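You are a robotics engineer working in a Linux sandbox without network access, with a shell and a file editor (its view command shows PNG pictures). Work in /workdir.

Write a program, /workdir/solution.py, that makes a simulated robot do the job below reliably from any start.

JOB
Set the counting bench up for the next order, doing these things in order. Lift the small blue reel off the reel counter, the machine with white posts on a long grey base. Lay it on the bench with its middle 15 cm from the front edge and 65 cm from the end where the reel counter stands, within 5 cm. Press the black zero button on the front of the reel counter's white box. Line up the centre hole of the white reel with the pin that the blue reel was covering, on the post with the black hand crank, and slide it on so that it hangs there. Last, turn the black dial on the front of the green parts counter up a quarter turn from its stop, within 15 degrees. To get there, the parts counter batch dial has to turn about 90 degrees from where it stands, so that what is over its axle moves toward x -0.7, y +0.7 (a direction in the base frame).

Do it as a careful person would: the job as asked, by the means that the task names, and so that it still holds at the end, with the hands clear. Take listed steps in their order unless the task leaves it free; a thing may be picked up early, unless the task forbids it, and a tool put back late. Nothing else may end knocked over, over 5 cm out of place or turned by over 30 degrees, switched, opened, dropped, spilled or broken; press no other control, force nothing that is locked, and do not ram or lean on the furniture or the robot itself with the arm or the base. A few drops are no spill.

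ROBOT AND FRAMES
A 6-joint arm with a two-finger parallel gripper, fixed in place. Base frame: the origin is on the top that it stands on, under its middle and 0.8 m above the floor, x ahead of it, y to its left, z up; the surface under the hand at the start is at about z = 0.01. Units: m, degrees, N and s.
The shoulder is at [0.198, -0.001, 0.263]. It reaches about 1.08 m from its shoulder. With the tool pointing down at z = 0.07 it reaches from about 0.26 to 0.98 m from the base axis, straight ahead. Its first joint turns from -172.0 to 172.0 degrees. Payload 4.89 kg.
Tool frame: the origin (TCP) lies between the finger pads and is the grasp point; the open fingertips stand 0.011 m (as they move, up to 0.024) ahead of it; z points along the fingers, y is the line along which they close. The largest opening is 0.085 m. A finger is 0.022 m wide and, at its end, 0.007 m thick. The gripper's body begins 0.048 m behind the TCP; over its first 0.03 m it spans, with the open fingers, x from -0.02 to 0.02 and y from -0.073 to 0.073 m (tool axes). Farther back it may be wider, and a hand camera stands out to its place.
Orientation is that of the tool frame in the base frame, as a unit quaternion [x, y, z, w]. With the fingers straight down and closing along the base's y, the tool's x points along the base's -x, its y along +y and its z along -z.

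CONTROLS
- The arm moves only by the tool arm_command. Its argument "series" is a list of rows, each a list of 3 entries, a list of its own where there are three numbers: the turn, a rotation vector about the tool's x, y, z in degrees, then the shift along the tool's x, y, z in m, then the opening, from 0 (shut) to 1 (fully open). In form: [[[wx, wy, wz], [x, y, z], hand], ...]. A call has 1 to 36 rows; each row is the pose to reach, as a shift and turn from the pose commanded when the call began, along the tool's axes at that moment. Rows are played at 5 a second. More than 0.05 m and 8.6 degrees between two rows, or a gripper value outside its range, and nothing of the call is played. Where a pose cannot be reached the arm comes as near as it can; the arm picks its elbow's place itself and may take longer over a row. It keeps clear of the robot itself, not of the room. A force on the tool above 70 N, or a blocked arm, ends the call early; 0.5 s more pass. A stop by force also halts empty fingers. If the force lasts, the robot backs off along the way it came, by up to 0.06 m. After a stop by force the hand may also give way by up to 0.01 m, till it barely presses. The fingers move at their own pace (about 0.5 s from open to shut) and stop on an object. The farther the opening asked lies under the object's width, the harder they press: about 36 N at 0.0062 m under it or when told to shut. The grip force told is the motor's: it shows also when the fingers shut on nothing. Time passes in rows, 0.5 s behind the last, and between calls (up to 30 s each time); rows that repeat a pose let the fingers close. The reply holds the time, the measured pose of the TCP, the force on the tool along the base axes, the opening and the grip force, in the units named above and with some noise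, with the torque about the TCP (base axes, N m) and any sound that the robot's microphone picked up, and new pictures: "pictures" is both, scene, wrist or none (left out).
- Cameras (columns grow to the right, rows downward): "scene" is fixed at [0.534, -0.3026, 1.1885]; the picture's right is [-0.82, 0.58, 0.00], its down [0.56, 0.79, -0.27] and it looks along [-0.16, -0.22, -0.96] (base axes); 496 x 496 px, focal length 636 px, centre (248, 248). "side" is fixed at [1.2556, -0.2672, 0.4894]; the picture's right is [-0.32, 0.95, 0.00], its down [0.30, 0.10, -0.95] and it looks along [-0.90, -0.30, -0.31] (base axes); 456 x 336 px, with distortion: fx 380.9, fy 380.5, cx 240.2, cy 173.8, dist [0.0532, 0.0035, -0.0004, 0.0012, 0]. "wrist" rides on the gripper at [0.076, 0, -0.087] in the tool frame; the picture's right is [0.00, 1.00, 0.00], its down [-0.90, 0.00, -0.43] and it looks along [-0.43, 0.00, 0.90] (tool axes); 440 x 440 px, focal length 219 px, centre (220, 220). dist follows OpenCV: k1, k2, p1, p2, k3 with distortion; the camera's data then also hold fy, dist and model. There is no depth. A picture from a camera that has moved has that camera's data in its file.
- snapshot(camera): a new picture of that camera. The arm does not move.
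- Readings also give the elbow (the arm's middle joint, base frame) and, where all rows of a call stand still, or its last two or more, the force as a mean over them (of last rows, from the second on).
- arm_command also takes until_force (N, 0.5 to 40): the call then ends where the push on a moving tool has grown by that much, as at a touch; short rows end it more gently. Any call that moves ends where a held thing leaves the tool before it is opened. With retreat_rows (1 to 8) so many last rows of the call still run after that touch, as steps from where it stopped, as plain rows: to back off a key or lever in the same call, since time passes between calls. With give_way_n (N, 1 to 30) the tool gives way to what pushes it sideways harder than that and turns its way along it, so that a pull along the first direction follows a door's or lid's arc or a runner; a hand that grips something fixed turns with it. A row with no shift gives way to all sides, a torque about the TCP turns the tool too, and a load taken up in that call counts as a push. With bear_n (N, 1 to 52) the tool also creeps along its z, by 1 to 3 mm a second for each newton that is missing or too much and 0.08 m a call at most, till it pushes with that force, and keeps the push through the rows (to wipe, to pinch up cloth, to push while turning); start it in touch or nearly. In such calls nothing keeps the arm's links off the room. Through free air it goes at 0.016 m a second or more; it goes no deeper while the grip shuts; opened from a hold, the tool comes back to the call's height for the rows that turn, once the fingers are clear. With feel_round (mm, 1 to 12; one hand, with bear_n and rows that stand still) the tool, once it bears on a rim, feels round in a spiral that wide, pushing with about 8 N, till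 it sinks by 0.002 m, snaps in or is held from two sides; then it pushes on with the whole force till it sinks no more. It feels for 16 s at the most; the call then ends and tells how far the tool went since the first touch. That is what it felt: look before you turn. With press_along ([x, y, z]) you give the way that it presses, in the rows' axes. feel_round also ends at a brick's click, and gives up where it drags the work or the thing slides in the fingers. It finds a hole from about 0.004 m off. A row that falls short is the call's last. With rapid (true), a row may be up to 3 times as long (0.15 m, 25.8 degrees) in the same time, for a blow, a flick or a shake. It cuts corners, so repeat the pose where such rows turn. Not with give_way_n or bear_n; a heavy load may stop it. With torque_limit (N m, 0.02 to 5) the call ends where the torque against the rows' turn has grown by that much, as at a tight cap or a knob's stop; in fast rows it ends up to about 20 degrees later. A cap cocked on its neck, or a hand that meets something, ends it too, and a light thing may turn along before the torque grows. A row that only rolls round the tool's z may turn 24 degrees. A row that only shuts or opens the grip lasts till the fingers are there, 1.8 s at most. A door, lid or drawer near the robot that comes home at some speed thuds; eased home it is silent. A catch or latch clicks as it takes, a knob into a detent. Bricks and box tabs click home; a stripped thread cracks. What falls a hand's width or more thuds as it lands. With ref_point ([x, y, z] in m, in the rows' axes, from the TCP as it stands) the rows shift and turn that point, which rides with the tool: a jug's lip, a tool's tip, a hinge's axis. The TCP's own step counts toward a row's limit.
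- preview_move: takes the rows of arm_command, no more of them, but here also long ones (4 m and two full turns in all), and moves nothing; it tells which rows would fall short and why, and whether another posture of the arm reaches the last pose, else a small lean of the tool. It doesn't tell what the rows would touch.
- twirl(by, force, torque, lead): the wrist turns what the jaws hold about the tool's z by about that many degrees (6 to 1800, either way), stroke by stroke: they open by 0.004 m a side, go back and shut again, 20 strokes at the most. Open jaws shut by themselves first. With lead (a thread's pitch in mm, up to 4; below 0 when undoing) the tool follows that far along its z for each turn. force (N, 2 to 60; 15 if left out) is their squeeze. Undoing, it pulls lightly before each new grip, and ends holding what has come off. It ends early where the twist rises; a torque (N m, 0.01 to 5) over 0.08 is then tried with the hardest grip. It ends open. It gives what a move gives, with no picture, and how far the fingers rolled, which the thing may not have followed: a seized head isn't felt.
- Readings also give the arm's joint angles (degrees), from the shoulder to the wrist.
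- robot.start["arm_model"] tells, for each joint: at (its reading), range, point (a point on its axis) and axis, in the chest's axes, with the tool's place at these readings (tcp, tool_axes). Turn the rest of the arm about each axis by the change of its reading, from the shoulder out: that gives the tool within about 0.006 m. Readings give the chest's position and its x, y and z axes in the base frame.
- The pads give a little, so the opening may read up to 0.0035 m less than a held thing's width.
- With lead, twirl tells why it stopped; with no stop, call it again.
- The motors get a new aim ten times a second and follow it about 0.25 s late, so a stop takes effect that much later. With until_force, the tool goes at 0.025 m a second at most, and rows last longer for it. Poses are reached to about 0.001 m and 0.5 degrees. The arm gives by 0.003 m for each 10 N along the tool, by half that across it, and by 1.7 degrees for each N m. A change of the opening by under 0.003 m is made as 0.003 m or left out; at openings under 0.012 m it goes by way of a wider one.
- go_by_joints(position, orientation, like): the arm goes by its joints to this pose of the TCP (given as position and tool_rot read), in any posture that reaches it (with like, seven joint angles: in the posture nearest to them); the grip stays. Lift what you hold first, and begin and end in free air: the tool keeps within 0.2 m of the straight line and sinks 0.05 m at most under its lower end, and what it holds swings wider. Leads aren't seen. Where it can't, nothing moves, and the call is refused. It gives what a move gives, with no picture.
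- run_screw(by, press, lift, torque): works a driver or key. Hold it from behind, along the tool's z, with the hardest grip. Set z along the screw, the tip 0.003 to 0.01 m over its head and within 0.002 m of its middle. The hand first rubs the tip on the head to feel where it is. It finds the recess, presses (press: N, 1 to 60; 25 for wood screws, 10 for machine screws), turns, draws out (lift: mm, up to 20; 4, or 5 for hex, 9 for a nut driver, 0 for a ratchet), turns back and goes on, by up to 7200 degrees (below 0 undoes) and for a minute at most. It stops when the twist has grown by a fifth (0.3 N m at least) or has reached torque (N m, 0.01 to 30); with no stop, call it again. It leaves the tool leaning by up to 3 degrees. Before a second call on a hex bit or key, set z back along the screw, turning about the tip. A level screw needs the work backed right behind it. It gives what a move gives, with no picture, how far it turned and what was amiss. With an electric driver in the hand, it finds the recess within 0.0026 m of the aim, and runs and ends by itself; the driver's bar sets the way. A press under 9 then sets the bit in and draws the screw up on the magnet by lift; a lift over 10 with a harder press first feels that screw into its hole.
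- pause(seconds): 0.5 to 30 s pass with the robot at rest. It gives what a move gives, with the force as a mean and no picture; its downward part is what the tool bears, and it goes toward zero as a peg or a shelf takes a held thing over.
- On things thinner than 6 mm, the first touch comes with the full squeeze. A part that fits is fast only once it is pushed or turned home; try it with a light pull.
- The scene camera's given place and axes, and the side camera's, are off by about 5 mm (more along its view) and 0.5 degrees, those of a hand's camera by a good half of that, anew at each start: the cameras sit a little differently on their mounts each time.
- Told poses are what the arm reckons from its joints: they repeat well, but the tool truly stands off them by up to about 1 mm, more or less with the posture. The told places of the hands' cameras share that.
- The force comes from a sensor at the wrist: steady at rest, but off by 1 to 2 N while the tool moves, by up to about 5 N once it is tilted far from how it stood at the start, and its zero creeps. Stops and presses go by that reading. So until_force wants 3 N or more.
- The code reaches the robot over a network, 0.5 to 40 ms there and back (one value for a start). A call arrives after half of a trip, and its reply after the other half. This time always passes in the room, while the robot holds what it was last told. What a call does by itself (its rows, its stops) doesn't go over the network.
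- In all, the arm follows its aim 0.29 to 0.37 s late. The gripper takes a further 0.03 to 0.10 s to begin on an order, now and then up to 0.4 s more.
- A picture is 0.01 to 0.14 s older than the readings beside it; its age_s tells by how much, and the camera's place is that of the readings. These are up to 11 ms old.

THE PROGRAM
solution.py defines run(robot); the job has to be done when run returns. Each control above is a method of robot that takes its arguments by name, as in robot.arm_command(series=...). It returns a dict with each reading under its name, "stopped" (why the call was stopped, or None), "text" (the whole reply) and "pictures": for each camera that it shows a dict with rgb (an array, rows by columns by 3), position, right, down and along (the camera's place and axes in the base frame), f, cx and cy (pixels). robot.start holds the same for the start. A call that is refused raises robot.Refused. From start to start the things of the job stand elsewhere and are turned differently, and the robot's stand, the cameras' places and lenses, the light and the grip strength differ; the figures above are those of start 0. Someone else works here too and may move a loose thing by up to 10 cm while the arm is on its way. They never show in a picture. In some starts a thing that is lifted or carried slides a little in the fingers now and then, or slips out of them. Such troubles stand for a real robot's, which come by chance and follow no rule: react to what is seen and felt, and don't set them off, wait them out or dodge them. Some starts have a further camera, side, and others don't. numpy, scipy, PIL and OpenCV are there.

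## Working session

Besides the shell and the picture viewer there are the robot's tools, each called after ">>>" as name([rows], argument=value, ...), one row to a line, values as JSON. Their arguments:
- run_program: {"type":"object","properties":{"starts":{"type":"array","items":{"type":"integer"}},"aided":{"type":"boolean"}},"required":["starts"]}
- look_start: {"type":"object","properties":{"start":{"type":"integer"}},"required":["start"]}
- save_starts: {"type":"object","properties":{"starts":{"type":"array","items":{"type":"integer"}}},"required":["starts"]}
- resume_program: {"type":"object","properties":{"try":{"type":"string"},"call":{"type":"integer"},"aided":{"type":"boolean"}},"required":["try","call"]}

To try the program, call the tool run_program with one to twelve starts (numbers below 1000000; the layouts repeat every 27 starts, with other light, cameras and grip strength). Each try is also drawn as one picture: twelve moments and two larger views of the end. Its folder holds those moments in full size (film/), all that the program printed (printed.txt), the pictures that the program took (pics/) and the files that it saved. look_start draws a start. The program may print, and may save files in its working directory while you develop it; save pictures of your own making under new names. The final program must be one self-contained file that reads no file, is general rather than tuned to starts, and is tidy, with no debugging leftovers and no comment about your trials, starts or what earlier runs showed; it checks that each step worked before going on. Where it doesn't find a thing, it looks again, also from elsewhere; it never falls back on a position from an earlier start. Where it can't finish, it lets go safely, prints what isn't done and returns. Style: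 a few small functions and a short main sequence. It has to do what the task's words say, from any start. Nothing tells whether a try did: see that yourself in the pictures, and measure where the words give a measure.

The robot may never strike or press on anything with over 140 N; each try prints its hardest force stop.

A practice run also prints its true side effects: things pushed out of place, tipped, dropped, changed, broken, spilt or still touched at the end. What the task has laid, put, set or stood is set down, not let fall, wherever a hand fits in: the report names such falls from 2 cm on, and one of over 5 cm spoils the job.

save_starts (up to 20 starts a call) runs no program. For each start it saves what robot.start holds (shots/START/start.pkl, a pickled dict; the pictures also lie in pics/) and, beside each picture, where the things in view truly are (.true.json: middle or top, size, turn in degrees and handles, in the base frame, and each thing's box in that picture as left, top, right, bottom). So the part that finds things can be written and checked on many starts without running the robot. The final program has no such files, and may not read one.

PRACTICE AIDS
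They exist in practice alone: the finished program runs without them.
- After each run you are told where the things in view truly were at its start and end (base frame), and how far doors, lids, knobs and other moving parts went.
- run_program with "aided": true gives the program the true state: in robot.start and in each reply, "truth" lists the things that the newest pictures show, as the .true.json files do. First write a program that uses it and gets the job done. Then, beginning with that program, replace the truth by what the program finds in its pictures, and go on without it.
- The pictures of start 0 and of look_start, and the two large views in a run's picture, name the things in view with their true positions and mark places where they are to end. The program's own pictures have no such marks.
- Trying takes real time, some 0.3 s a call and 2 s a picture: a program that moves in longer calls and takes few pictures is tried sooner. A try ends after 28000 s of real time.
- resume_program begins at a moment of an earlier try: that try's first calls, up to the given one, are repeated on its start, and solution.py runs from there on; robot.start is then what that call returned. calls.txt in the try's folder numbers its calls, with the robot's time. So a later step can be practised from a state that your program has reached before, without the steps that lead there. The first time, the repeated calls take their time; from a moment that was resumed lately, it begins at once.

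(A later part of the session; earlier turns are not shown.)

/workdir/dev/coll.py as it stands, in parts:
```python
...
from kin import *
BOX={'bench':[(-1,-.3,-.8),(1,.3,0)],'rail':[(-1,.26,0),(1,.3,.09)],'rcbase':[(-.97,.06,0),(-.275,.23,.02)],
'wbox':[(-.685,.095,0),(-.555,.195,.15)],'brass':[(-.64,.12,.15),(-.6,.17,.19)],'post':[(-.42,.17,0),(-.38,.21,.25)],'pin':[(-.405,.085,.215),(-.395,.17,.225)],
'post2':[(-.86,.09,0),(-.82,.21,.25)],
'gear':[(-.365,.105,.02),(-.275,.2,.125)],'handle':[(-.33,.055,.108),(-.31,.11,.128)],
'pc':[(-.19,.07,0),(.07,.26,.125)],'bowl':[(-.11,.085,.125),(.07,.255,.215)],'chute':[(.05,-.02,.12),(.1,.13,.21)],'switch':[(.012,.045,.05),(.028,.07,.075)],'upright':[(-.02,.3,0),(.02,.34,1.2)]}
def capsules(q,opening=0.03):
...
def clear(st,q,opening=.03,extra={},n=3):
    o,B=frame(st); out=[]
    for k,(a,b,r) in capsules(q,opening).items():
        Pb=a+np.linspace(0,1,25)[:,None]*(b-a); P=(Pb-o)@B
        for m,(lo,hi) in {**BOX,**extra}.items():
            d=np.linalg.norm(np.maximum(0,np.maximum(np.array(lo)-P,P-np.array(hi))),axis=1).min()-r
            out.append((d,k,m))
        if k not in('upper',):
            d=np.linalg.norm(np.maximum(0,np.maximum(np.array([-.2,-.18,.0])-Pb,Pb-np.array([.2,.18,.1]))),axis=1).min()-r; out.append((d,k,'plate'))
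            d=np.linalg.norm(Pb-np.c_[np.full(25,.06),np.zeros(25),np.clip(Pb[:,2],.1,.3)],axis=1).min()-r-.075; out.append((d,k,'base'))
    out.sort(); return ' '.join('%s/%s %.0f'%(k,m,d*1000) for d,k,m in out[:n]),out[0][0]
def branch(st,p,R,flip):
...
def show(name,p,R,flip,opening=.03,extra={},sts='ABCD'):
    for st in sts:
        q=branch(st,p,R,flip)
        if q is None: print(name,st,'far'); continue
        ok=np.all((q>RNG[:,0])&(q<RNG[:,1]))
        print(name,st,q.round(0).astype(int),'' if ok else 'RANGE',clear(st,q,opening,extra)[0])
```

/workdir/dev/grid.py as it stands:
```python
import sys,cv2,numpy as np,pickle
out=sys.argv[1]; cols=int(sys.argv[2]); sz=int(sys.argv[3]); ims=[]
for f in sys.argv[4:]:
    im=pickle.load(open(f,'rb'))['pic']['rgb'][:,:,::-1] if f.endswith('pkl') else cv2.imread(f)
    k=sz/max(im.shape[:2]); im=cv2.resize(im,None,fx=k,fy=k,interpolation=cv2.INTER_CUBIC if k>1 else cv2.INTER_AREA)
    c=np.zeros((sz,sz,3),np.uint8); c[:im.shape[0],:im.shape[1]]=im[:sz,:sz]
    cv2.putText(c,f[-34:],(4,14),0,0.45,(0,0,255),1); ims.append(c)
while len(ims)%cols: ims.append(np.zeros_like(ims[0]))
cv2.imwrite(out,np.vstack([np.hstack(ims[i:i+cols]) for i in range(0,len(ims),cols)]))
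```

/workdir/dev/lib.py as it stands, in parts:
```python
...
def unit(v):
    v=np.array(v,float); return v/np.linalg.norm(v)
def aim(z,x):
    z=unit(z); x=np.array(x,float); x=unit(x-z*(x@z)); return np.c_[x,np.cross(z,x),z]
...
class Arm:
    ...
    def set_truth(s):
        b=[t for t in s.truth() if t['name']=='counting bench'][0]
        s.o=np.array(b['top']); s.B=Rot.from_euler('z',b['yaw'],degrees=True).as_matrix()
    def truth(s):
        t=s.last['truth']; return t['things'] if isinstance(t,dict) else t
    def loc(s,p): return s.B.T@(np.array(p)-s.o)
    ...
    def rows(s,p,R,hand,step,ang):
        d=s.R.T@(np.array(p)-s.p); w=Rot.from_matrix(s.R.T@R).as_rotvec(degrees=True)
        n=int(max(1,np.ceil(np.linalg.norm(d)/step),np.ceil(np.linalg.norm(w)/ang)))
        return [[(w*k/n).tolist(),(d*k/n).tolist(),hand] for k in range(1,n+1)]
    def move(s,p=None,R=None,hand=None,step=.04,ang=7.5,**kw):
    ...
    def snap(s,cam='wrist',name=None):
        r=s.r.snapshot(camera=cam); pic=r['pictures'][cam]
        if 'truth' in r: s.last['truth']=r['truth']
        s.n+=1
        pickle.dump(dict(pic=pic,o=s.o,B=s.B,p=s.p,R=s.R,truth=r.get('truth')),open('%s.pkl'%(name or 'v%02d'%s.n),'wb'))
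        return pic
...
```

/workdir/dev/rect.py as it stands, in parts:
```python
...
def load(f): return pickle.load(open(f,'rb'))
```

```bash
cd /workdir; sed -i "s/'rail':\[(-1,.26,0),(1,.3,.09)\]/'rail':[(-1,.29,0),(1,.34,.09)]/; s/'upright':\[(-.02,.3,0),(.02,.34,1.2)\]/'upright':[(-.04,.33,0),(.02,.39,1.2)]/; s/np.array(\[-.2,-.18,.0\])-Pb,Pb-np.array(\[.2,.18,.1\])/np.array([-.13,-.225,.0])-Pb,Pb-np.array([.155,.225,.1])/; s/(-.33,.055,.108)/(-.33,.045,.108)/; s/'pc':\[(-.19,.07,0),(.07,.26,.125)\],'bowl':\[(-.11,.085,.125),(.07,.255,.215)\]/'pc':[(-.18,.07,0),(.1,.28,.125)],'bowl':[(-.1,.09,.125),(.08,.27,.205)]/" dev/coll.py
cat > dev/t.py <<'E'
import sys; sys.path.insert(0,'dev')
from coll import *
def hd(phi,el):
    p,e=np.radians([phi,el]); return np.array([-np.sin(p)*np.cos(e),np.cos(p)*np.cos(e),-np.sin(e)])
t=np.radians(19); n=np.array([0,-np.sin(t),np.cos(t)])
for phi in (40,55):
    z=hd(phi,0); z=z-n*(z@n); z/=np.linalg.norm(z)
    for sg in (1,):
        show(f'blue{phi}',np.array([-.4,.119,.244])-z*.075,aim(z,sg*np.cross(n,z)),True,.045)
for phi in (40,55):
  for u in (-.33,-.55):
    z=hd(phi,0); show(f'edge{phi} {u}',np.array([u,-.315,.009])-z*.024,aim(z,np.cross([0,0,1],z)),True,.045)
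for el in (30,45,60):
    show(f'hang{el}',np.array([-.4,.14,.22])-hd(90,el+15)*.055,aim(hd(90,el),[0,0,1]),True)
show(f'hang90 a',np.array([-.4,.14,.22])-hd(90,90)*.055,aim(hd(90,90),[1,0,0]),False)
for phi,el in((60,45),(90,45),(90,60),(70,60)):
    show(f'drag {phi} {el}',np.array([-.6,-.03,.04]),aim(hd(phi,el),[0,0,1]),True,sts='AB',extra={})
show('drag a',np.array([-.6,-.03,.04]),aim(hd(90,90),[1,0,0]),False)
show('drag a',np.array([-.6,-.26,.04]),aim(hd(90,90),[1,0,0]),False)
E
python3 dev/t.py
```

```text
blue40 A [ -67   33  121   80 -114 -109]  link/handle 24 w1/bowl 48 body/handle 48
blue40 B [ -77   31  128   83 -105 -107]  link/handle 24 body/handle 48 w1/bowl 59
blue40 C [ -73   34  120   79 -108 -108]  link/handle 24 body/handle 48 w1/bowl 54
blue40 D [ -17   32  125   83 -118 -111]  link/handle 24 w1/bowl 45 body/handle 48
blue55 A [ -78   28  127   75  -89 -106]  link/handle 35 w1/bowl 41 fore/bowl 47
blue55 B [ -89   25  132   78  -78 -104]  link/handle 35 link/gear 48 w1/bowl 48
blue55 C [ -84   29  125   74  -83 -105]  link/handle 35 w1/bowl 44 link/gear 48
blue55 D [ -29   26  131   77  -93 -107]  link/handle 35 w1/bowl 39 fore/bowl 44
edge40 -0.33 A [ -17   62   92   64 -168  -90]  link/bench 56 body/bench 59 w1/bench 98
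edge40 -0.33 B [ -19   59  105   74 -166  -90]  link/bench 56 body/bench 59 w1/bench 96
edge40 -0.33 C [ -22   60   98   69 -163  -90]  link/bench 56 body/bench 59 w1/bench 95
edge40 -0.33 D [  33   63   89   62 -173  -90] RANGE link/bench 56 body/bench 59 w1/bench 102
edge40 -0.55 A [ -25   78   49   38 -160  -90]  link/bench 56 body/bench 59 w1/bench 93
edge40 -0.55 B [ -27   71   68   49 -158  -90]  link/bench 56 body/bench 59 w1/bench 91
edge40 -0.55 C [ -29   75   57   42 -156  -90]  link/bench 56 body/bench 59 w1/bench 91
edge40 -0.55 D [  24   80   46   36 -164  -90]  link/bench 56 body/bench 59 w1/bench 95
edge55 -0.33 A [ -19   59  105   74 -151  -90]  body/bench 38 link/bench 40 w1/bench 71
edge55 -0.33 B [ -23   56  117   83 -147  -90]  body/bench 38 link/bench 40 w1/bench 70
edge55 -0.33 C [ -25   57  110   78 -145  -90]  body/bench 38 link/bench 40 w1/bench 70
edge55 -0.33 D [  31   59  102   71 -156  -90]  body/bench 38 link/bench 40 w3/bench 73
edge55 -0.55 A [ -28   71   68   49 -142  -90]  body/bench 38 link/bench 40 w1/bench 69
edge55 -0.55 B [ -31   65   83   58 -139  -90]  body/bench 38 link/bench 40 w1/bench 69
edge55 -0.55 C [ -32   69   73   52 -138  -90]  body/bench 38 link/bench 40 w1/bench 69
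edge55 -0.55 D [  21   71   66   48 -146  -90]  body/bench 38 link/bench 40 w1/bench 70
hang30 A [-95  28  90 -14 -48 -31]  w1/upright 18 fore/upright 38 link/post 56
hang30 B [-104   28   91  -19  -42  -39]  w1/upright 13 fore/upright 30 link/post 56
hang30 C [-99  32  84 -18 -46 -34]  w1/upright 15 fore/upright 34 link/post 56
hang30 D [-48  23  97 -11 -50 -29]  w1/upright 20 fore/upright 40 link/post 56
hang45 A [-91  33  75 -37 -59 -36]  link/post 53 body/post 67 w1/upright 73
hang45 B [-99  32  78 -40 -55 -44]  link/post 53 w1/upright 57 body/post 67
hang45 C [-95  37  69 -41 -57 -40]  link/post 53 w1/upright 65 body/post 67
hang45 D [-44  28  83 -33 -61 -34]  link/post 53 body/post 67 w1/upright 78
hang60 A [-86  42  57 -58 -71 -37]  link/post 54 body/post 68 link/pin 83
hang60 B [-94  39  61 -58 -68 -44]  link/post 54 body/post 68 link/pin 83
hang60 C [-90  46  49 -62 -69 -41]  link/post 54 body/post 68 link/pin 83
hang60 D [-39  36  66 -54 -72 -35]  link/post 54 body/post 68 link/pin 83
hang90 a A [-79  32  74 106  90 -34]  link/post 60 body/post 74 link/pin 85
hang90 a B [-85  29  79 108  90 -40]  link/post 60 body/post 74 link/pin 85
hang90 a C [-82  35  69 104  90 -37]  link/post 60 body/post 74 link/pin 85
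hang90 a D [-32  28  80 108  90 -32]  link/post 60 body/post 74 link/pin 85
drag 60 45 A [ -58   70   39  -27 -102   12]  link/bench 59 body/bench 60 w1/pin 66
drag 60 45 B [-63  62  56 -18 -98   8]  w1/pin 54 link/bench 59 body/bench 60
drag 90 45 A [-65  67  45 -25 -76 -15]  w1/post 11 w1/pin 25 fore/pin 26
drag 90 45 B [-71  62  57 -19 -72 -19]  w1/post 3 w1/pin 16 fore/post 20
drag 90 60 A far
drag 90 60 B [-69  71  34 -47 -78 -21]  w1/post 54 fore/pin 54 fore/post 57
drag 70 60 A far
drag 70 60 B [-66  71  35 -44 -90  -1]  link/bench 68 fore/pin 68 link/rcbase 72
drag a A [-61  67  45 112  90 -16]  w1/pin 38 fore/pin 40 w1/post 59
drag a B [-66  61  58 119  90 -21]  w1/pin 34 fore/pin 43 link/wbox 65
drag a C [-65  68  42 111  90 -20]  w1/pin 35 fore/pin 41 w1/post 64
drag a D [-14  63  53 116  90 -14]  fore/pin 41 w1/pin 42 w1/post 57
drag a A [-46  67  45 112  90  -1]  link/bench 75 body/bench 85 cam/bench 114
drag a B [-50  59  62 121  90  -5]  link/bench 75 body/bench 85 cam/bench 114
drag a C [-49  66  47 113  90  -4]  link/bench 75 body/bench 85 cam/bench 114
drag a D [  2  65  49 114  90   2]  link/bench 75 body/bench 85 cam/bench 114
```

```bash
cd /workdir; cat >> dev/coll.py <<'E'
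def hd(phi,el):
    p,e=np.radians([phi,el]); return np.array([-np.sin(p)*np.cos(e),np.cos(p)*np.cos(e),-np.sin(e)])
def worst(poses,flip,opening=.03,extra={},sts='ABCD'):
    best=(9,''); qs=[]
    for st in sts:
        for p,R in poses:
            try: q=branch(st,p,R,flip)
            except AssertionError: q=None
            if q is None: return (-9,'far')
            qs.append(q); s,d=clear(st,q,opening,extra,2)
            if d<best[0]: best=(d,st+' '+s)
    qs=np.array(qs); m=np.minimum(qs-RNG[:,0],RNG[:,1]-qs).min(0)
    return best[0],best[1]+' margin q%d %.0f  q3min %.0f |q5| %.0f..%.0f'%(m.argmin()+1,m.min(),qs[:,2].min(),abs(qs[:,4]).min(),abs(qs[:,4]).max())
E
cat > dev/t.py <<'E'
import sys; sys.path.insert(0,'dev')
from coll import *
for flip in (False,True):
    for phi in (0,20,35,50):
        for el in (15,30,45):
            z=hd(phi,el); print('btn',flip,phi,el,worst([(np.array([-.62,.088,.07])-z*.024,aim(z,[0,0,1]))],flip,0)[1])
for flip in (False,True):
  for tilt in (20,30,40,50):
    for a in (-70,-40,-10,20):
        d=np.array([np.sin(np.radians(a)),0,np.cos(np.radians(a))]); z=np.array([0,1,0])*np.cos(np.radians(tilt))-d*np.sin(np.radians(tilt))
        print('dial',flip,tilt,a,worst([(np.array([-.045,.055,.065])-z*.018,aim(z,d))],flip,.02)[1])
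E
python3 dev/t.py
```

```text
btn False 0 15 B w2/bench 27 fore/bench 38 margin q5 6  q3min 20 |q5| 162..164
btn False 0 30 A link/wbox 55 body/wbox 61 margin q5 21  q3min 35 |q5| 148..149
btn False 0 45 A link/wbox 43 cam/brass 43 margin q3 35  q3min 37 |q5| 133..134
btn False 20 15 B w2/bench -12 fore/bench 6 margin q6 16  q3min 41 |q5| 144..150
btn False 20 30 D link/wbox 40 body/wbox 56 margin q5 30  q3min 53 |q5| 135..140
btn False 20 45 D w1/pin 15 link/wbox 29 margin q6 37  q3min 55 |q5| 124..128
btn False 35 15 B w2/bench -18 w1/bench 1 margin q6 6  q3min 56 |q5| 126..134
btn False 35 30 B w1/handle 18 link/wbox 25 margin q6 15  q3min 64 |q5| 121..127
btn False 35 45 D w1/pin -13 fore/pin 5 margin q6 21  q3min 64 |q5| 114..118
btn False 50 15 D fore/handle -27 w1/rcbase -20 margin q6 -0  q3min 66 |q5| 107..115
btn False 50 30 B w1/handle -35 fore/handle -28 margin q6 4  q3min 71 |q5| 105..112
btn False 50 45 D w1/pin -5 fore/pin -4 margin q6 6  q3min 70 |q5| 101..107
btn True 0 15 far
btn True 0 30 far
btn True 0 45 far
btn True 20 15 far
btn True 20 30 far
btn True 20 45 far
btn True 35 15 C link/wbox 31 w1/pin 39 margin q5 36  q3min 45 |q5| 126..134
btn True 35 30 B link/wbox 25 body/wbox 44 margin q3 23  q3min 25 |q5| 121..127
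btn True 35 45 far
btn True 50 15 A w1/pin -26 fore/pin -8 margin q2 49  q3min 61 |q5| 107..115
btn True 50 30 A link/wbox 8 body/wbox 28 margin q3 44  q3min 46 |q5| 105..112
btn True 50 45 D link/wbox -2 body/wbox 17 margin q3 9  q3min 11 |q5| 101..107
dial False 20 -70 B fore/plate -43 w1/plate -43 margin q5 -3  q3min 133 |q5| 166..173
dial False 20 -40 B fore/plate -43 w1/plate -43 margin q6 2  q3min 136 |q5| 160..165
dial False 20 -10 B fore/plate -43 w1/plate -43 margin q4 4  q3min 139 |q5| 147..160
dial False 20 20 A fore/plate -43 w1/plate -43 margin q4 -3  q3min 141 |q5| 132..155
dial False 30 -70 B w1/plate 8 fore/plate 8 margin q5 1  q3min 129 |q5| 158..169
dial False 30 -40 B fore/plate -6 w1/plate -6 margin q5 13  q3min 139 |q5| 155..157
dial False 30 -10 D w1/chute -16 fore/chute 2 margin q3 13  q3min 145 |q5| 140..150
dial False 30 20 B fore/plate -40 w1/plate -40 margin q4 -4  q3min 148 |q5| 119..142
dial False 40 -70 D link/bench 26 cam/pc 31 margin q5 8  q3min 123 |q5| 151..162
dial False 40 -40 C w1/chute 17 fore/chute 35 margin q3 19  q3min 138 |q5| 147..150
dial False 40 -10 D w1/chute -31 fore/chute -12 margin q3 10  q3min 148 |q5| 132..140
dial False 40 20 B w1/base -30 fore/base -29 margin q4 -7  q3min 154 |q5| 105..127
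dial False 50 -70 C cam/pc 7 link/bench 29 margin q5 15  q3min 117 |q5| 144..155
dial False 50 -40 B w1/chute 25 cam/pc 31 margin q3 22  q3min 134 |q5| 139..144
dial False 50 -10 A w1/chute -15 fore/chute -5 margin q3 9  q3min 148 |q5| 124..130
dial False 50 20 B w1/base -39 fore/base -39 margin q4 -6  q3min 158 |q5| 92..112
dial True 20 -70 D w2/bench -43 fore/bench -34 margin q5 -3  q3min 105 |q5| 166..173
dial True 20 -40 B body/plate 21 w3/plate 22 margin q5 5  q3min 113 |q5| 160..165
dial True 20 -10 B w3/plate 0 body/plate 1 margin q5 10  q3min 123 |q5| 147..160
dial True 20 20 B w3/plate -22 body/plate -21 margin q3 15  q3min 135 |q5| 132..155
dial True 30 -70 D w2/bench -40 fore/bench -22 margin q4 -2  q3min 99 |q5| 158..169
dial True 30 -40 A w1/pc 32 link/bench 49 margin q5 13  q3min 109 |q5| 155..157
dial True 30 -10 B body/plate 21 w3/plate 21 margin q5 20  q3min 123 |q5| 140..150
dial True 30 20 B body/plate -0 w3/plate 2 margin q3 14  q3min 139 |q5| 119..142
dial True 40 -70 D w2/bench -28 fore/bench -10 margin q4 -8  q3min 95 |q5| 151..162
dial True 40 -40 A w1/pc 19 fore/pc 35 margin q5 20  q3min 105 |q5| 147..150
dial True 40 -10 D w1/bowl 39 link/chute 47 margin q5 30  q3min 122 |q5| 132..140
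dial True 40 20 B body/plate 18 cam/chute 23 margin q3 14  q3min 140 |q5| 105..127
dial True 50 -70 D w2/bench -17 fore/bench 0 margin q4 -11  q3min 91 |q5| 144..155
dial True 50 -40 D w1/pc 20 fore/pc 30 margin q4 17  q3min 101 |q5| 139..144
dial True 50 -10 B cam/bowl 27 link/pc 42 margin q3 36  q3min 119 |q5| 124..130
dial True 50 20 A w3/chute 18 body/chute 20 margin q3 16  q3min 139 |q5| 92..112
```

```bash
cd /workdir; python3 - <<'E'
import pickle,numpy as np
for s in range(40):
    d=pickle.load(open(f'shots/{s}/start.pkl','rb')); p=d['pictures']
    print(s,d['joint angles'],d['tool_rot'],'wf',p['wrist']['f'],p['wrist']['rgb'].shape[0],'dist' in p['wrist'],'sc',p['scene']['position'].round(2),p['scene']['f'],'dist' in p['scene']) if s<27 or s==35 else 0
E
cat > dev/e4.py <<'E'
def hd(phi,el):
    p,e=np.radians([phi,el]); return np.array([-np.sin(p)*np.cos(e),np.cos(p)*np.cos(e),-np.sin(e)])
UP=np.array([0,0,1.])
def joints(a,p,R,like):
    a.last=a.r.go_by_joints(position=(a.o+a.B@np.array(p)).tolist(),orientation=Rot.from_matrix(a.B@R).as_quat().tolist(),like=like)
    print('joints',a.p,a.last['joint angles'],a.last['time_s'])
def reels(a): print([(a.loc(t['centre']),t['tilt']) for t in a.truth() if t['name']=='small reel'])
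def run(robot):
    a=Arm(robot); a.set_truth()
    a.move([-.3,-.25,.45],aim([0,0,-1],[1,0,0]))
    joints(a,[-.35,-.2,.35],aim(hd(90,45),UP),[a.last['joint angles'][0],20,0,90,-20,-90,0])
    a.snap(name='over')
    t=np.radians(19); n=np.array([0,-np.sin(t),np.cos(t)]); c=np.array([-.4,.119,.244])
    z=hd(50,0); z=unit(z-n*(z@n)); R=aim(z,np.cross(n,z))
    a.move(c-z*.16+n*.06,R,hand=.5)
    a.move(c-z*.14)
    a.snap(name='blue_pre')
    a.move(c-z*.072,until_force=6)
    a.snap(name='blue_in')
    a.move(hand=0); reels(a)
    a.snap(name='blue_shut'); a.snap('side',name='blue_shut_s'); reels(a)
    a.move(a.p+n*.03,step=.01)
    print(robot.pause(seconds=1)['text'])
    a.snap('side'); reels(a)
    a.move(a.p+[0,-.2,.02],step=.02)
    a.snap(name='blue_held')
    z=hd(50,0); R=aim(z,np.cross(UP,z))
    a.move([-.3,-.33,.1],R,step=.02)
    a.snap('side',name='blue_low_s');a.snap(name='blue_low'); reels(a)
    a.snap('scene',name='blue_low_sc')
E
cat dev/lib.py dev/e4.py > solution.py
```

```text
0 [-90.5, 11.5, 0.0, 79.9, 91.5, 90.0, -90.5] [0.0, 1.0, -0.001, 0.0] wf 219.3 440 False sc [ 0.53 -0.3   1.19] 636.3 False
1 [-73.5, -5.5, 0.0, 88.7, 83.3, 90.0, -73.5] [0.0, 1.0, 0.0, 0.0] wf 219.3 440 False sc [ 0.03 -0.5   1.17] 443.1 False
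2 [-32.4, 10.4, 0.0, 82.1, 92.5, 90.0, -32.4] [0.0, 1.0, 0.0, 0.0] wf 219.3 440 False sc [ 0.08 -0.54  1.18] 433.3 False
3 [-53.5, 0.7, 0.0, 91.0, 91.7, 90.0, -53.5] [0.0, 1.0, 0.0, 0.0] wf 219.3 440 False sc [ 0.22 -0.44  1.22] 533.0 False
4 [0.3, 10.3, 0.0, 89.8, 100.2, 90.0, 0.4] [0.0, 1.0, 0.0, 0.001] wf 219.3 440 False sc [ 0.67 -0.06  1.19] 681.4 False
5 [-114.8, -4.1, 0.0, 89.8, 85.7, 90.0, -114.8] [0.0, 1.0, 0.0, -0.001] wf 219.3 440 False sc [ 0.44 -0.77  1.11] 544.1 False
6 [-59.7, 13.1, 0.0, 80.5, 93.7, 90.0, -59.7] [0.0, 1.0, -0.001, 0.0] wf 219.3 440 False sc [ 0.08 -0.53  1.19] 439.1 False
7 [-103.4, 2.7, 0.0, 83.6, 86.3, 90.0, -103.4] [-0.001, 1.0, 0.0, 0.0] wf 219.3 440 False sc [ 0.65 -0.55  1.15] 521.2 False
8 [13.2, -41.2, 0.0, 129.5, 56.1, 113.0, -0.9] [-0.17, 0.928, -0.22, -0.248] wf 219.3 440 False sc [ 0.75 -0.23  1.17] 681.4 False
9 [-84.1, 3.7, 0.0, 87.1, 90.9, 90.0, -84.0] [0.0, 1.0, -0.001, 0.0] wf 219.3 440 False sc [ 0.21 -0.61  1.19] 681.4 False
10 [-81.4, -13.4, 0.0, 95.5, 82.2, 90.0, -81.4] [0.0, 1.0, 0.0, 0.0] wf 219.3 440 False sc [ 0.6  -0.69  1.14] 576.5 False
11 [-91.1, -9.8, 0.0, 103.6, 93.8, 90.0, -91.1] [0.0, 1.0, 0.0, 0.0] wf 219.3 440 False sc [ 0.55 -0.67  1.14] 482.2 False
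12 [-89.0, 12.4, 0.0, 83.5, 95.9, 90.0, -89.1] [0.0, 1.0, 0.0, 0.0] wf 219.3 440 False sc [ 0.25 -0.17  1.17] 681.4 False
13 [-108.7, 7.5, 0.0, 86.7, 94.2, 90.0, -108.7] [0.0, 1.0, 0.0, 0.0] wf 219.3 440 False sc [ 0.59 -0.43  1.17] 559.6 False
14 [-62.7, 5.9, 0.0, 91.4, 97.4, 90.0, -62.6] [0.0, 1.0, -0.001, 0.0] wf 219.3 440 False sc [ 0.07 -0.53  1.18] 437.7 False
15 [-81.9, -9.1, 0.0, 97.2, 88.1, 90.0, -81.9] [0.0, 1.0, 0.0, 0.0] wf 219.3 440 False sc [ 0.19 -0.65  1.18] 612.2 False
16 [-89.5, -3.9, 0.0, 98.9, 95.0, 90.0, -89.5] [0.0, 1.0, 0.0, 0.0] wf 219.3 440 False sc [ 0.13 -0.57  1.18] 681.4 False
17 [-86.7, 4.1, 0.0, 86.3, 90.4, 90.0, -86.7] [0.0, 1.0, 0.0, 0.0] wf 219.3 440 False sc [ 0.4  -0.34  1.17] 659.8 False
18 [0.4, 10.3, 0.0, 89.8, 100.2, 90.0, 0.4] [0.0, 1.0, 0.0, 0.001] wf 219.3 440 False sc [ 0.32 -0.19  1.23] 547.9 False
19 [-38.6, -4.9, 0.0, 93.0, 88.2, 90.0, -38.7] [0.0, 1.0, 0.0, 0.0] wf 219.3 440 False sc [ 0.36 -0.8   1.15] 556.2 False
20 [-43.5, -12.4, 0.0, 99.5, 87.2, 90.1, -43.5] [0.0, 1.0, -0.001, 0.0] wf 219.3 440 False sc [ 0.17 -0.5   1.19] 438.0 False
21 [-68.3, -7.7, 0.0, 103.7, 96.0, 90.0, -68.3] [0.0, 1.0, 0.0, 0.0] wf 219.3 440 False sc [ 0.3  -0.51  1.21] 672.7 False
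22 [-103.2, 8.8, 0.0, 85.4, 94.3, 90.0, -103.1] [0.001, 1.0, 0.0, 0.0] wf 219.3 440 False sc [ 0.55 -0.34  1.18] 617.8 False
23 [-50.0, -17.1, 0.0, 104.2, 86.9, 90.1, -50.1] [-0.001, 1.0, 0.0, -0.002] wf 219.3 440 False sc [ 0.56 -0.62  1.17] 527.2 False
24 [-37.7, -0.5, 0.0, 84.7, 84.3, 90.0, -37.7] [0.0, 1.0, -0.001, 0.0] wf 219.3 440 False sc [ 0.24 -0.4   1.23] 473.5 False
25 [-48.3, -5.4, 0.0, 97.6, 92.2, 90.0, -48.4] [0.0, 1.0, 0.0, 0.0] wf 219.3 440 False sc [ 0.16 -0.64  1.18] 496.9 False
26 [-70.8, -3.0, 0.0, 93.6, 90.7, 90.0, -70.9] [-0.001, 1.0, -0.001, 0.0] wf 219.3 440 False sc [ 0.03 -0.48  1.18] 453.4 False
35 [13.2, -41.3, 0.0, 129.5, 56.2, 113.0, -0.9] [-0.169, 0.928, -0.219, -0.248] wf 219.3 440 False sc [0.56 0.07 1.19] 421.7 False
```

>>> run_program(starts=[0], aided=true)

```text
start 0: the program ran to its end; ended at 26 s after 20 calls; force stops 0; side effects: bench taper reel is still touched; picture: runs/007_start0/film.png
truly, at the start (base frame, m): small reel middle [0.34, -0.65, 0.244], turned -45.0 degrees; counting bench top [0.141, -0.283, 0.0], turned 135.0 degrees; reel counter zero button middle [0.515, -0.786, 0.07], slid to -0.0 (shut 0.0, open 0.004); small reel middle [0.668, -0.592, 0.009], turned 153.0 degrees; reel counter take-up spindle pin top [0.336, -0.654, 0.225], turned 135.0 degrees; parts counter batch dial middle [0.132, -0.356, 0.065], turned to -0.0 degrees (shut 0.0, open 140.0); reel counter take-up spindle middle [0.315, -0.675, 0.22], turned to -0.0 degrees (shut 0.0, open 360.0); parts counter start button middle [0.177, -0.46, 0.128], slid to -0.0 (shut 0.0, open 0.004); reel counter crank middle [0.292, -0.585, 0.087], turned to -0.0 degrees (shut 0.0, open 360.0)
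truly, at the end (base frame, m): small reel middle [0.592, -0.336, 0.099], turned -47.0 degrees; counting bench top [0.141, -0.283, 0.0], turned 135.0 degrees; reel counter zero button middle [0.515, -0.786, 0.07], slid to -0.0 (shut 0.0, open 0.004); small reel middle [0.668, -0.592, 0.009], turned 153.0 degrees; reel counter take-up spindle pin top [0.336, -0.654, 0.225], turned 135.0 degrees; parts counter batch dial middle [0.132, -0.356, 0.065], turned to -0.0 degrees (shut 0.0, open 140.0); reel counter crank middle [0.292, -0.585, 0.087], turned to 0.0 degrees (shut 0.0, open 360.0)
truly, parts that move: reel counter zero button slides from 0 (shut) to 4 (open) mm: -0 at the start, -0 to -0 on the way, -0 at the end; parts counter batch dial turns from 0 (shut) to 140 (open) degrees: -0 at the start, -0 to -0 on the way, -0 at the end; reel counter take-up spindle turns from 0 (shut) to 360 (open) degrees: -0 at the start, -0 to -0 on the way, 0 at the end; parts counter start button slides from 0 (shut) to 4 (open) mm: -0 at the start, -0 to -0 on the way, -0 at the end; reel counter crank turns from 0 (shut) to 360 (open) degrees: -0 at the start, -0 to -0 on the way, 0 at the end; parts counter power switch turns from -25 (shut) to 25 (open) degrees: -25 at the start, -25 to -25 on the way, -25 at the end
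move [-0.3003 -0.2498  0.4507] err 0.0008 0.3 F [-0.      0.2828  0.1   ] open 0.0852 0.2 q [-48.   8.   0.  81.  89.  90.  -3.] 
joints [-0.3499 -0.2     0.3498] [-55.2, 14.6, 0.0, 87.7, -33.1, -83.0, -7.3] 7.5
move [-0.2753  0.0054  0.2685] err 0.0007 0.4 F [0.9192 3.0406 0.9   ] open 0.0424 0.0 q [ -69.   17.    0.  137.   75. -103. -108.] 
move [-0.2908  0.0368  0.2146] err 0.0012 0.2 F [0.495  2.8991 0.8   ] open 0.0424 0.0 q [ -73.   28.    0.  135.   84.  -99. -107.] 
move [-0.3429  0.0759  0.2296] err 0.0011 0.2 F [1.0607 2.7577 0.7   ] open 0.0424 0.1 q [ -74.   29.    0.  125.   76.  -97. -106.] 
move [-0.3429  0.0758  0.2298] err 0.0002 0.3 F [0.8485 2.687  0.9   ] open 0.0172 36.0 q [ -74.   29.    0.  125.   76.  -97. -107.] 
[(array([-0.4002,  0.1188,  0.244 ]), 19), (array([-0.5911, -0.1541,  0.009 ]), 0)]
[(array([-0.4002,  0.1188,  0.244 ]), 19), (array([-0.5911, -0.1541,  0.009 ]), 0)]
move [-0.3429  0.0668  0.2583] err 0.0007 0.4 F [ 1.2021  2.8991 -0.5   ] open 0.0172 35.4 q [ -73.   25.    0.  125.   71.  -99. -107.] 
time_s: 19.6
position: [0.3363, -0.5726, 0.2583]
tool_rot: [0.622, 0.127, -0.046, 0.771]
contact_force: [-2.8, -1.3, -0.3]
mean force: [-2.78, -1.28, -0.38]
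wrist_torque: [0.02, 0.04, 0.6]
opening: 0.0172
finger_force: 35.6
joint angles: [-73.1, 24.8, 0.0, 125.3, 71.4, -98.6, -106.7]
elbow: [0.1179, -0.1681, 0.6492]
chest position: [-0.0002, -0.0001, 0.2631]
chest axes: [[1.0, 0.0, 0.0], [0.0, 1.0, 0.0], [0.0, 0.0, 1.0]]
[(array([-0.4002,  0.1103,  0.272 ]), 19), (array([-0.5911, -0.1541,  0.009 ]), 0)]
move [-0.3427 -0.1336  0.2778] err 0.0006 0.0 F [ 0.6364  3.3234 -0.4   ] open 0.0172 35.3 q [ -45.   23.    0.  123.   70. -126. -113.] 
move [-0.3004 -0.3295  0.0992] err 0.0010 0.2 F [0.6364 3.7477 0.3   ] open 0.0172 36.0 q [ -18.   48.    0.  106.   64. -157.  -90.] 
[(array([-0.3564, -0.2814,  0.099 ]), 0), (array([-0.5911, -0.1541,  0.009 ]), 0)]
```

```bash
cd /workdir/runs/007_start0; python3 ../../dev/grid.py ../../dev/g.png 3 560 over.pkl blue_pre.pkl blue_shut.pkl blue_held.pkl blue_shut_s.pkl blue_low_s.pkl
```

```text
(no output)
```

View /workdir/dev/g.png

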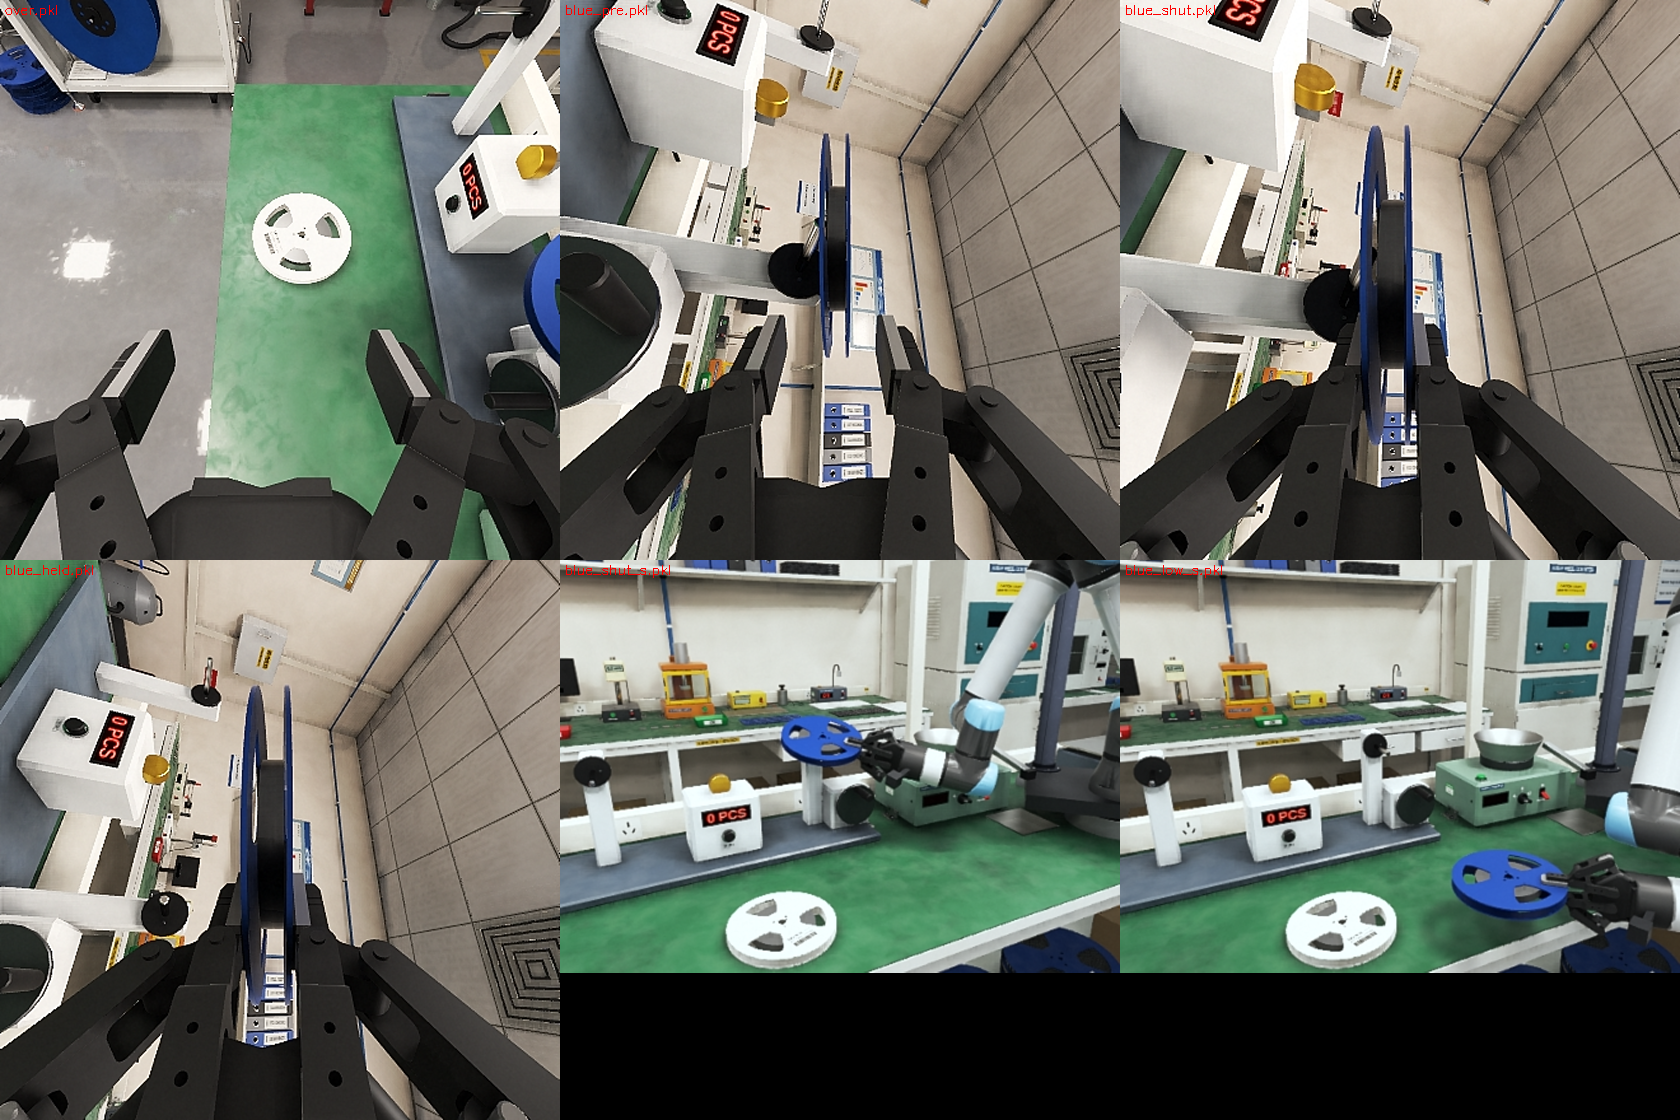

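```bash
cd /workdir; cat >> dev/lib.py <<'E'
def hd(phi,el):
    p,e=np.radians([phi,el]); return np.array([-np.sin(p)*np.cos(e),np.cos(p)*np.cos(e),-np.sin(e)])
UP=np.array([0,0,1.])
def joints(a,p,R,like):
    a.last=a.r.go_by_joints(position=(a.o+a.B@np.array(p)).tolist(),orientation=Rot.from_matrix(a.B@R).as_quat().tolist(),like=like)
    print('joints',a.p,a.last['joint angles'],a.last['time_s'])
def reels(a):
    L=[(a.loc(t['centre']),t['tilt']) for t in a.truth() if t['name']=='small reel']; print('reels',L); return [l[0] for l in L]
HOLD=np.array([-.04,0,.06])
E
cat > dev/e5.py <<'E'
def drag(a,c,to,phi=75,force=10):
    R=aim(hd(phi,45),UP); tip=R@[-.011,0,.024]
    a.move(np.array([c[0],c[1],.06])-tip,R,hand=.3)
    a.snap()
    a.move(np.array([c[0],c[1],.012])-tip,until_force=4)
    a.move(a.p+np.r_[np.array(to)-c[:2],0],step=.01,bear_n=force,press_along=(a.R.T@-UP).tolist())
    print(a.last['text'].split('\n')[0])
    a.move(a.p+[0,0,.05]); a.snap(); reels(a)
def run(robot):
    a=Arm(robot); a.set_truth()
    a.move([-.3,-.25,.45],aim([0,0,-1],[1,0,0]))
    joints(a,[-.35,-.2,.35],aim(hd(90,45),UP),[a.last['joint angles'][0],20,0,90,-20,-90,0])
    t=np.radians(19); n=np.array([0,-np.sin(t),np.cos(t)]); c=np.array([-.4,.119,.244])
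    z=hd(60,0); z=unit(z-n*(z@n)); R=aim(z,np.cross(n,z)); g=c-R@HOLD
    a.move(g-z*.08+n*.06,R,hand=.45)
    a.move(g-z*.07)
    a.move(g,step=.02)
    a.move(hand=0)
    a.move(a.p+n*.03,step=.01)
    a.move(a.p+[0,-.2,.02],step=.02)
    z=hd(52,0); R=aim(z,np.cross(UP,z)); g=np.array([-.35,-.262,.0085])-R@HOLD
    a.move(g+[0,0,.08],R,step=.02)
    a.move(g+[0,0,.015],step=.02)
    a.move(g+[0,0,-.005],until_force=3)
    a.snap('side',name='blue_down_s');a.snap(name='blue_down'); reels(a)
    a.move(hand=.45)
    a.move(a.p-z*.08,step=.02); a.snap('side'); reels(a)
    a.move(a.p+[0,0,.1])
    drag(a,np.array([-.35,-.262]),[-.35,-.15])
    a.move(a.p+[0,0,.05])
    drag(a,np.array([-.591,-.154]),[-.56,-.262])
    a.move(a.p+[0,0,.05])
    g=np.array([-.56,-.262,.0085])-R@HOLD
    a.move(g-z*.08+[0,0,.1],R,hand=.45)
    a.move(g-z*.08); a.snap(name='white_pre')
    reels(a)
E
cat dev/lib.py dev/e5.py > solution.py
```

```text
(no output)
```

>>> run_program(starts=[0], aided=true)

```text
start 0: the program ran to its end; ended at 54 s after 34 calls; force stops 1, the hardest at 94 N; side effects: none; picture: runs/008_start0/film.png
truly, at the start (base frame, m): small reel middle [0.34, -0.65, 0.244], turned -45.0 degrees; counting bench top [0.141, -0.283, 0.0], turned 135.0 degrees; reel counter zero button middle [0.515, -0.786, 0.07], slid to -0.0 (shut 0.0, open 0.004); small reel middle [0.668, -0.592, 0.009], turned 153.0 degrees; reel counter take-up spindle pin top [0.336, -0.654, 0.225], turned 135.0 degrees; parts counter batch dial middle [0.132, -0.356, 0.065], turned to -0.0 degrees (shut 0.0, open 140.0); reel counter take-up spindle middle [0.315, -0.675, 0.22], turned to -0.0 degrees (shut 0.0, open 360.0); parts counter start button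 middle [0.177, -0.46, 0.128], slid to -0.0 (shut 0.0, open 0.004); reel counter crank middle [0.292, -0.585, 0.087], turned to -0.0 degrees (shut 0.0, open 360.0)
truly, at the end (base frame, m): small reel middle [0.562, -0.383, 0.009], turned -54.0 degrees; counting bench top [0.141, -0.283, 0.0], turned 135.0 degrees; reel counter zero button middle [0.515, -0.786, 0.07], slid to -0.0 (shut 0.0, open 0.004); small reel middle [0.722, -0.495, 0.009], turned 153.0 degrees; reel counter take-up spindle pin top [0.336, -0.654, 0.225], turned 135.0 degrees; parts counter batch dial middle [0.132, -0.356, 0.065], turned to -0.0 degrees (shut 0.0, open 140.0)
truly, parts that move: reel counter zero button slides from 0 (shut) to 4 (open) mm: -0 at the start, -0 to -0 on the way, -0 at the end; parts counter batch dial turns from 0 (shut) to 140 (open) degrees: -0 at the start, -0 to -0 on the way, -0 at the end; reel counter take-up spindle turns from 0 (shut) to 360 (open) degrees: -0 at the start, -0 to -0 on the way, 0 at the end; parts counter start button slides from 0 (shut) to 4 (open) mm: -0 at the start, -0 to -0 on the way, -0 at the end; reel counter crank turns from 0 (shut) to 360 (open) degrees: -0 at the start, -0 to -0 on the way, 0 at the end; parts counter power switch turns from -25 (shut) to 25 (open) degrees: -25 at the start, -25 to -25 on the way, -25 at the end; reel counter supply spindle turns from 0 (shut) to 360 (open) degrees: -0 at the start, -0 to -0 on the way, -0 at the end
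array([-0.5911, -0.1541,  0.009 ]), 0)]
move [-0.2962 -0.355   0.0117] err 0.0970 0.0 F [0.6364 2.7577 0.7   ] open 0.038 0.2 q [ -15.   59.    0.  101.   70. -158.  -90.] 
move [-0.2962 -0.355   0.0116] err 0.1248 92.1 F [0.6364 3.182  0.7   ] open 0.026 0.0 q [ -15.   59.    0.  101.   70. -158.  -90.] 
move [-0.315  -0.317   0.0233] err 0.0603 0.2 F [0.6364 1.6263 1.3   ] open 0.026 0.1 q [ -20.   57.    0.  104.   70. -153.  -89.] stopped in row 2: the force on the tool changed by as much as was asked; the commanded pose now lies on the row's line, as far along as the tool got
move [-0.3136 -0.3153  0.023 ] err 0.1103 5.1 F [ 0.2121 -0.7778 -0.1   ] open 0.0264 0.4 q [ -21.   56.    0.  107.   69. -148.  -84.] stopped in row 5: the force on the tool passed its limit at 94 N (the readings are from after the stop); the commanded pose is now the measured one
time_s: 35.3
move [-0.3135 -0.3161  0.0733] err 0.0009 1.2 F [0.495  2.8991 0.1   ] open 0.026 0.2 q [ -21.   49.    0.  108.   65. -149.  -86.] 
reels [(array([-0.3656, -0.2312,  0.039 ]), 21), (array([-0.5911, -0.1541,  0.009 ]), 0)]
move [-0.3132 -0.3163  0.1235] err 0.0004 0.1 F [0.495 3.182 0.7  ] open 0.026 0.1 q [ -21.   43.    0.  110.   60. -149.  -86.] 
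move [-0.5815 -0.156   0.0848] err 0.0007 0.4 F [-0.0707  1.9092  1.1   ] open 0.026 0.1 q [-51.  61.   0.  51. -24. -96.   6.] 
move [-0.5819 -0.1562  0.0426] err 0.0059 0.1 F [0.495  2.0506 2.    ] open 0.026 0.4 q [-51.  64.   0.  52. -20. -96.   6.] stopped in row 2: the force on the tool changed by as much as was asked; the commanded pose now lies on the row's line, as far along as the tool got
move [-0.5511 -0.2632  0.0423] err 0.0011 0.5 F [-1.3435  4.4548  7.2   ] open 0.026 0.0 q [ -42.   62.    0.   56.  -18. -103.   13.] 
time_s: 47.3
move [-0.5508 -0.2641  0.0879] err 0.0045 0.5 F [0.2121 2.192  0.6   ] open 0.026 0.1 q [ -42.   59.    0.   55.  -23. -103.   13.] 
reels [(array([-0.3684, -0.227 ,  0.009 ]), 0), (array([-0.5607, -0.2609,  0.009 ]), 0)]
move [-0.5504 -0.264   0.1377] err 0.0004 0.0 F [-0.1414  1.8385  0.7   ] open 0.026 0.0 q [ -42.   56.    0.   53.  -28. -103.   13.] 
move [-0.4747 -0.3799  0.1083] err 0.0005 0.0 F [0.495 3.182 1.2  ] open 0.038 0.0 q [ -21.   60.    0.   74.   43. -152.  -90.] 
move [-0.4742 -0.3797  0.0081] err 0.0004 0.1 F [0.8485 3.2527 1.4   ] open 0.038 0.1 q [ -21.   70.    0.   70.   50. -152.  -90.] 
reels [(array([-0.3684, -0.227 ,  0.009 ]), 0), (array([-0.5607, -0.2609,  0.009 ]), 0)]
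```

```bash
cd /workdir/runs/008_start0; head -22 printed.txt | cut -c1-330; cat calls.txt | sed -n 10,22p | cut -c1-200
```

```text
move [-0.3005 -0.2492  0.4501] err 0.0010 0.1 F [0.2121 0.2121 0.2   ] open 0.0852 0.2 q [-48.   8.   0.  80.  89.  90.  -3.] 
joints [-0.3501 -0.2     0.3498] [-55.2, 14.7, 0.0, 87.5, -33.3, -82.8, -7.2] 8.8
move [-0.2972  0.0028  0.2683] err 0.0012 0.4 F [0.6364 3.0406 1.    ] open 0.0384 0.1 q [ -74.   16.    0.  136.   71.  -88. -107.] 
move [-0.3049  0.0273  0.2117] err 0.0007 0.3 F [0.5657 2.687  0.8   ] open 0.0384 0.0 q [ -77.   26.    0.  135.   81.  -85. -106.] 
move [-0.3661  0.0583  0.2231] err 0.0005 0.0 F [0.9899 2.8284 0.5   ] open 0.0384 0.0 q [ -76.   29.    0.  124.   73.  -86. -106.] 
move [-0.3663  0.0583  0.2233] err 0.0002 0.2 F [0.7778 2.7577 1.4   ] open 0.0172 35.9 q [ -76.   29.    0.  124.   73.  -86. -106.] 
move [-0.3666  0.0482  0.2512] err 0.0006 0.4 F [0.0707 2.8991 0.2   ] open 0.0172 36.0 q [ -75.   25.    0.  124.   68.  -87. -106.] 
move [-0.3668 -0.1516  0.2715] err 0.0004 0.1 F [ 0.6364  3.3234 -0.2   ] open 0.0172 36.0 q [ -47.   23.    0.  122.   66. -114. -111.] 
move [-0.3272 -0.3291  0.088 ] err 0.0015 0.3 F [0.495  3.0406 0.3   ] open 0.0168 35.6 q [ -20.   50.    0.  104.   63. -154.  -90.] 
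move [-0.3272 -0.3312  0.0239] err 0.0009 0.0 F [0.6364 3.3234 0.3   ] open 0.0168 35.1 q [ -19.   58.    0.  101.   69. -154.  -90.] 
move [-0.3278 -0.3304  0.0092] err 0.0057 0.2 F [0.7778 3.182  2.1   ] open 0.0168 35.6 q [ -20.   60.    0.  100.   71. -154.  -91.] stopped in row 1: the force on the tool changed by as much as was asked; the commanded pose now lies on the row's line, as far along as the tool got
reels [(array([-0.35  , -0.2609,  0.009 ]), 1), (array([-0.5911, -0.1541,  0.009 ]), 0)]
move [-0.3276 -0.3303  0.0089] err 0.0004 0.5 F [0.495 3.182 1.1  ] open 0.038 0.1 q [ -20.   60.    0.  100.   69. -154.  -90.] 
move [-0.2963 -0.3553  0.0087] err 0.0400 0.0 F [0.2121 3.3234 0.5   ] open 0.038 0.1 q [ -15.   59.    0.  101.   70. -158.  -90.] 
reels [(array([-0.35  , -0.2609,  0.009 ]), 0), (array([-0.5911, -0.1541,  0.009 ]), 0)]
move [-0.2962 -0.355   0.0117] err 0.0970 0.0 F [0.6364 2.7577 0.7   ] open 0.038 0.2 q [ -15.   59.    0.  101.   70. -158.  -90.] 
move [-0.2962 -0.355   0.0116] err 0.1248 92.1 F [0.6364 3.182  0.7   ] open 0.026 0.0 q [ -15.   59.    0.  101.   70. -158.  -90.] 
move [-0.315  -0.317   0.0233] err 0.0603 0.2 F [0.6364 1.6263 1.3   ] open 0.026 0.1 q [ -20.   57.    0.  104.   70. -153.  -89.] stopped in row 2: the force on the tool changed by as much as was asked; the commanded pose now lies on the row's line, as far along as the tool got
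move [-0.3136 -0.3153  0.023 ] err 0.1103 5.1 F [ 0.2121 -0.7778 -0.1   ] open 0.0264 0.4 q [ -21.   56.    0.  107.   69. -148.  -84.] stopped in row 5: the force on the tool passed its limit at 94 N (the readings are from after the stop); the commanded pose is now the measured one
time_s: 35.3
move [-0.3135 -0.3161  0.0733] err 0.0009 1.2 F [0.495  2.8991 0.1   ] open 0.026 0.2 q [ -21.   49.    0.  108.   65. -149.  -86.] 
reels [(array([-0.3656, -0.2312,  0.039 ]), 21), (array([-0.5911, -0.1541,  0.009 ]), 0)]
10 25.7 s arm_command
11 27.2 s arm_command
12 27.2 s snapshot
13 27.3 s snapshot
14 28.3 s arm_command
15 29.5 s arm_command
16 29.5 s snapshot
17 30.4 s arm_command
18 31.2 s arm_command
19 31.2 s snapshot
20 33.9 s arm_command
21 35.3 s arm_command
22 36.4 s arm_command
```

```bash
cd /workdir; cat > dev/e6.py <<'E'
def run(robot):
    a=Arm(robot); a.o=np.array([.141,-.283,0]); a.B=Rot.from_euler('z',135,degrees=True).as_matrix(); a.hand=.45
    z=hd(52,0)
    r=robot.preview_move(series=a.rows(a.p-z*.08,a.R,.45,.02,7)); print(r)
    r=robot.preview_move(series=a.rows(a.p-z*.08,a.R,.2,.02,7)); print(r['text'])
    a.move(a.p-z*.08,step=.02); print(a.last['text'])
E
cat dev/lib.py dev/e6.py > solution.py
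```

```text
(no output)
```

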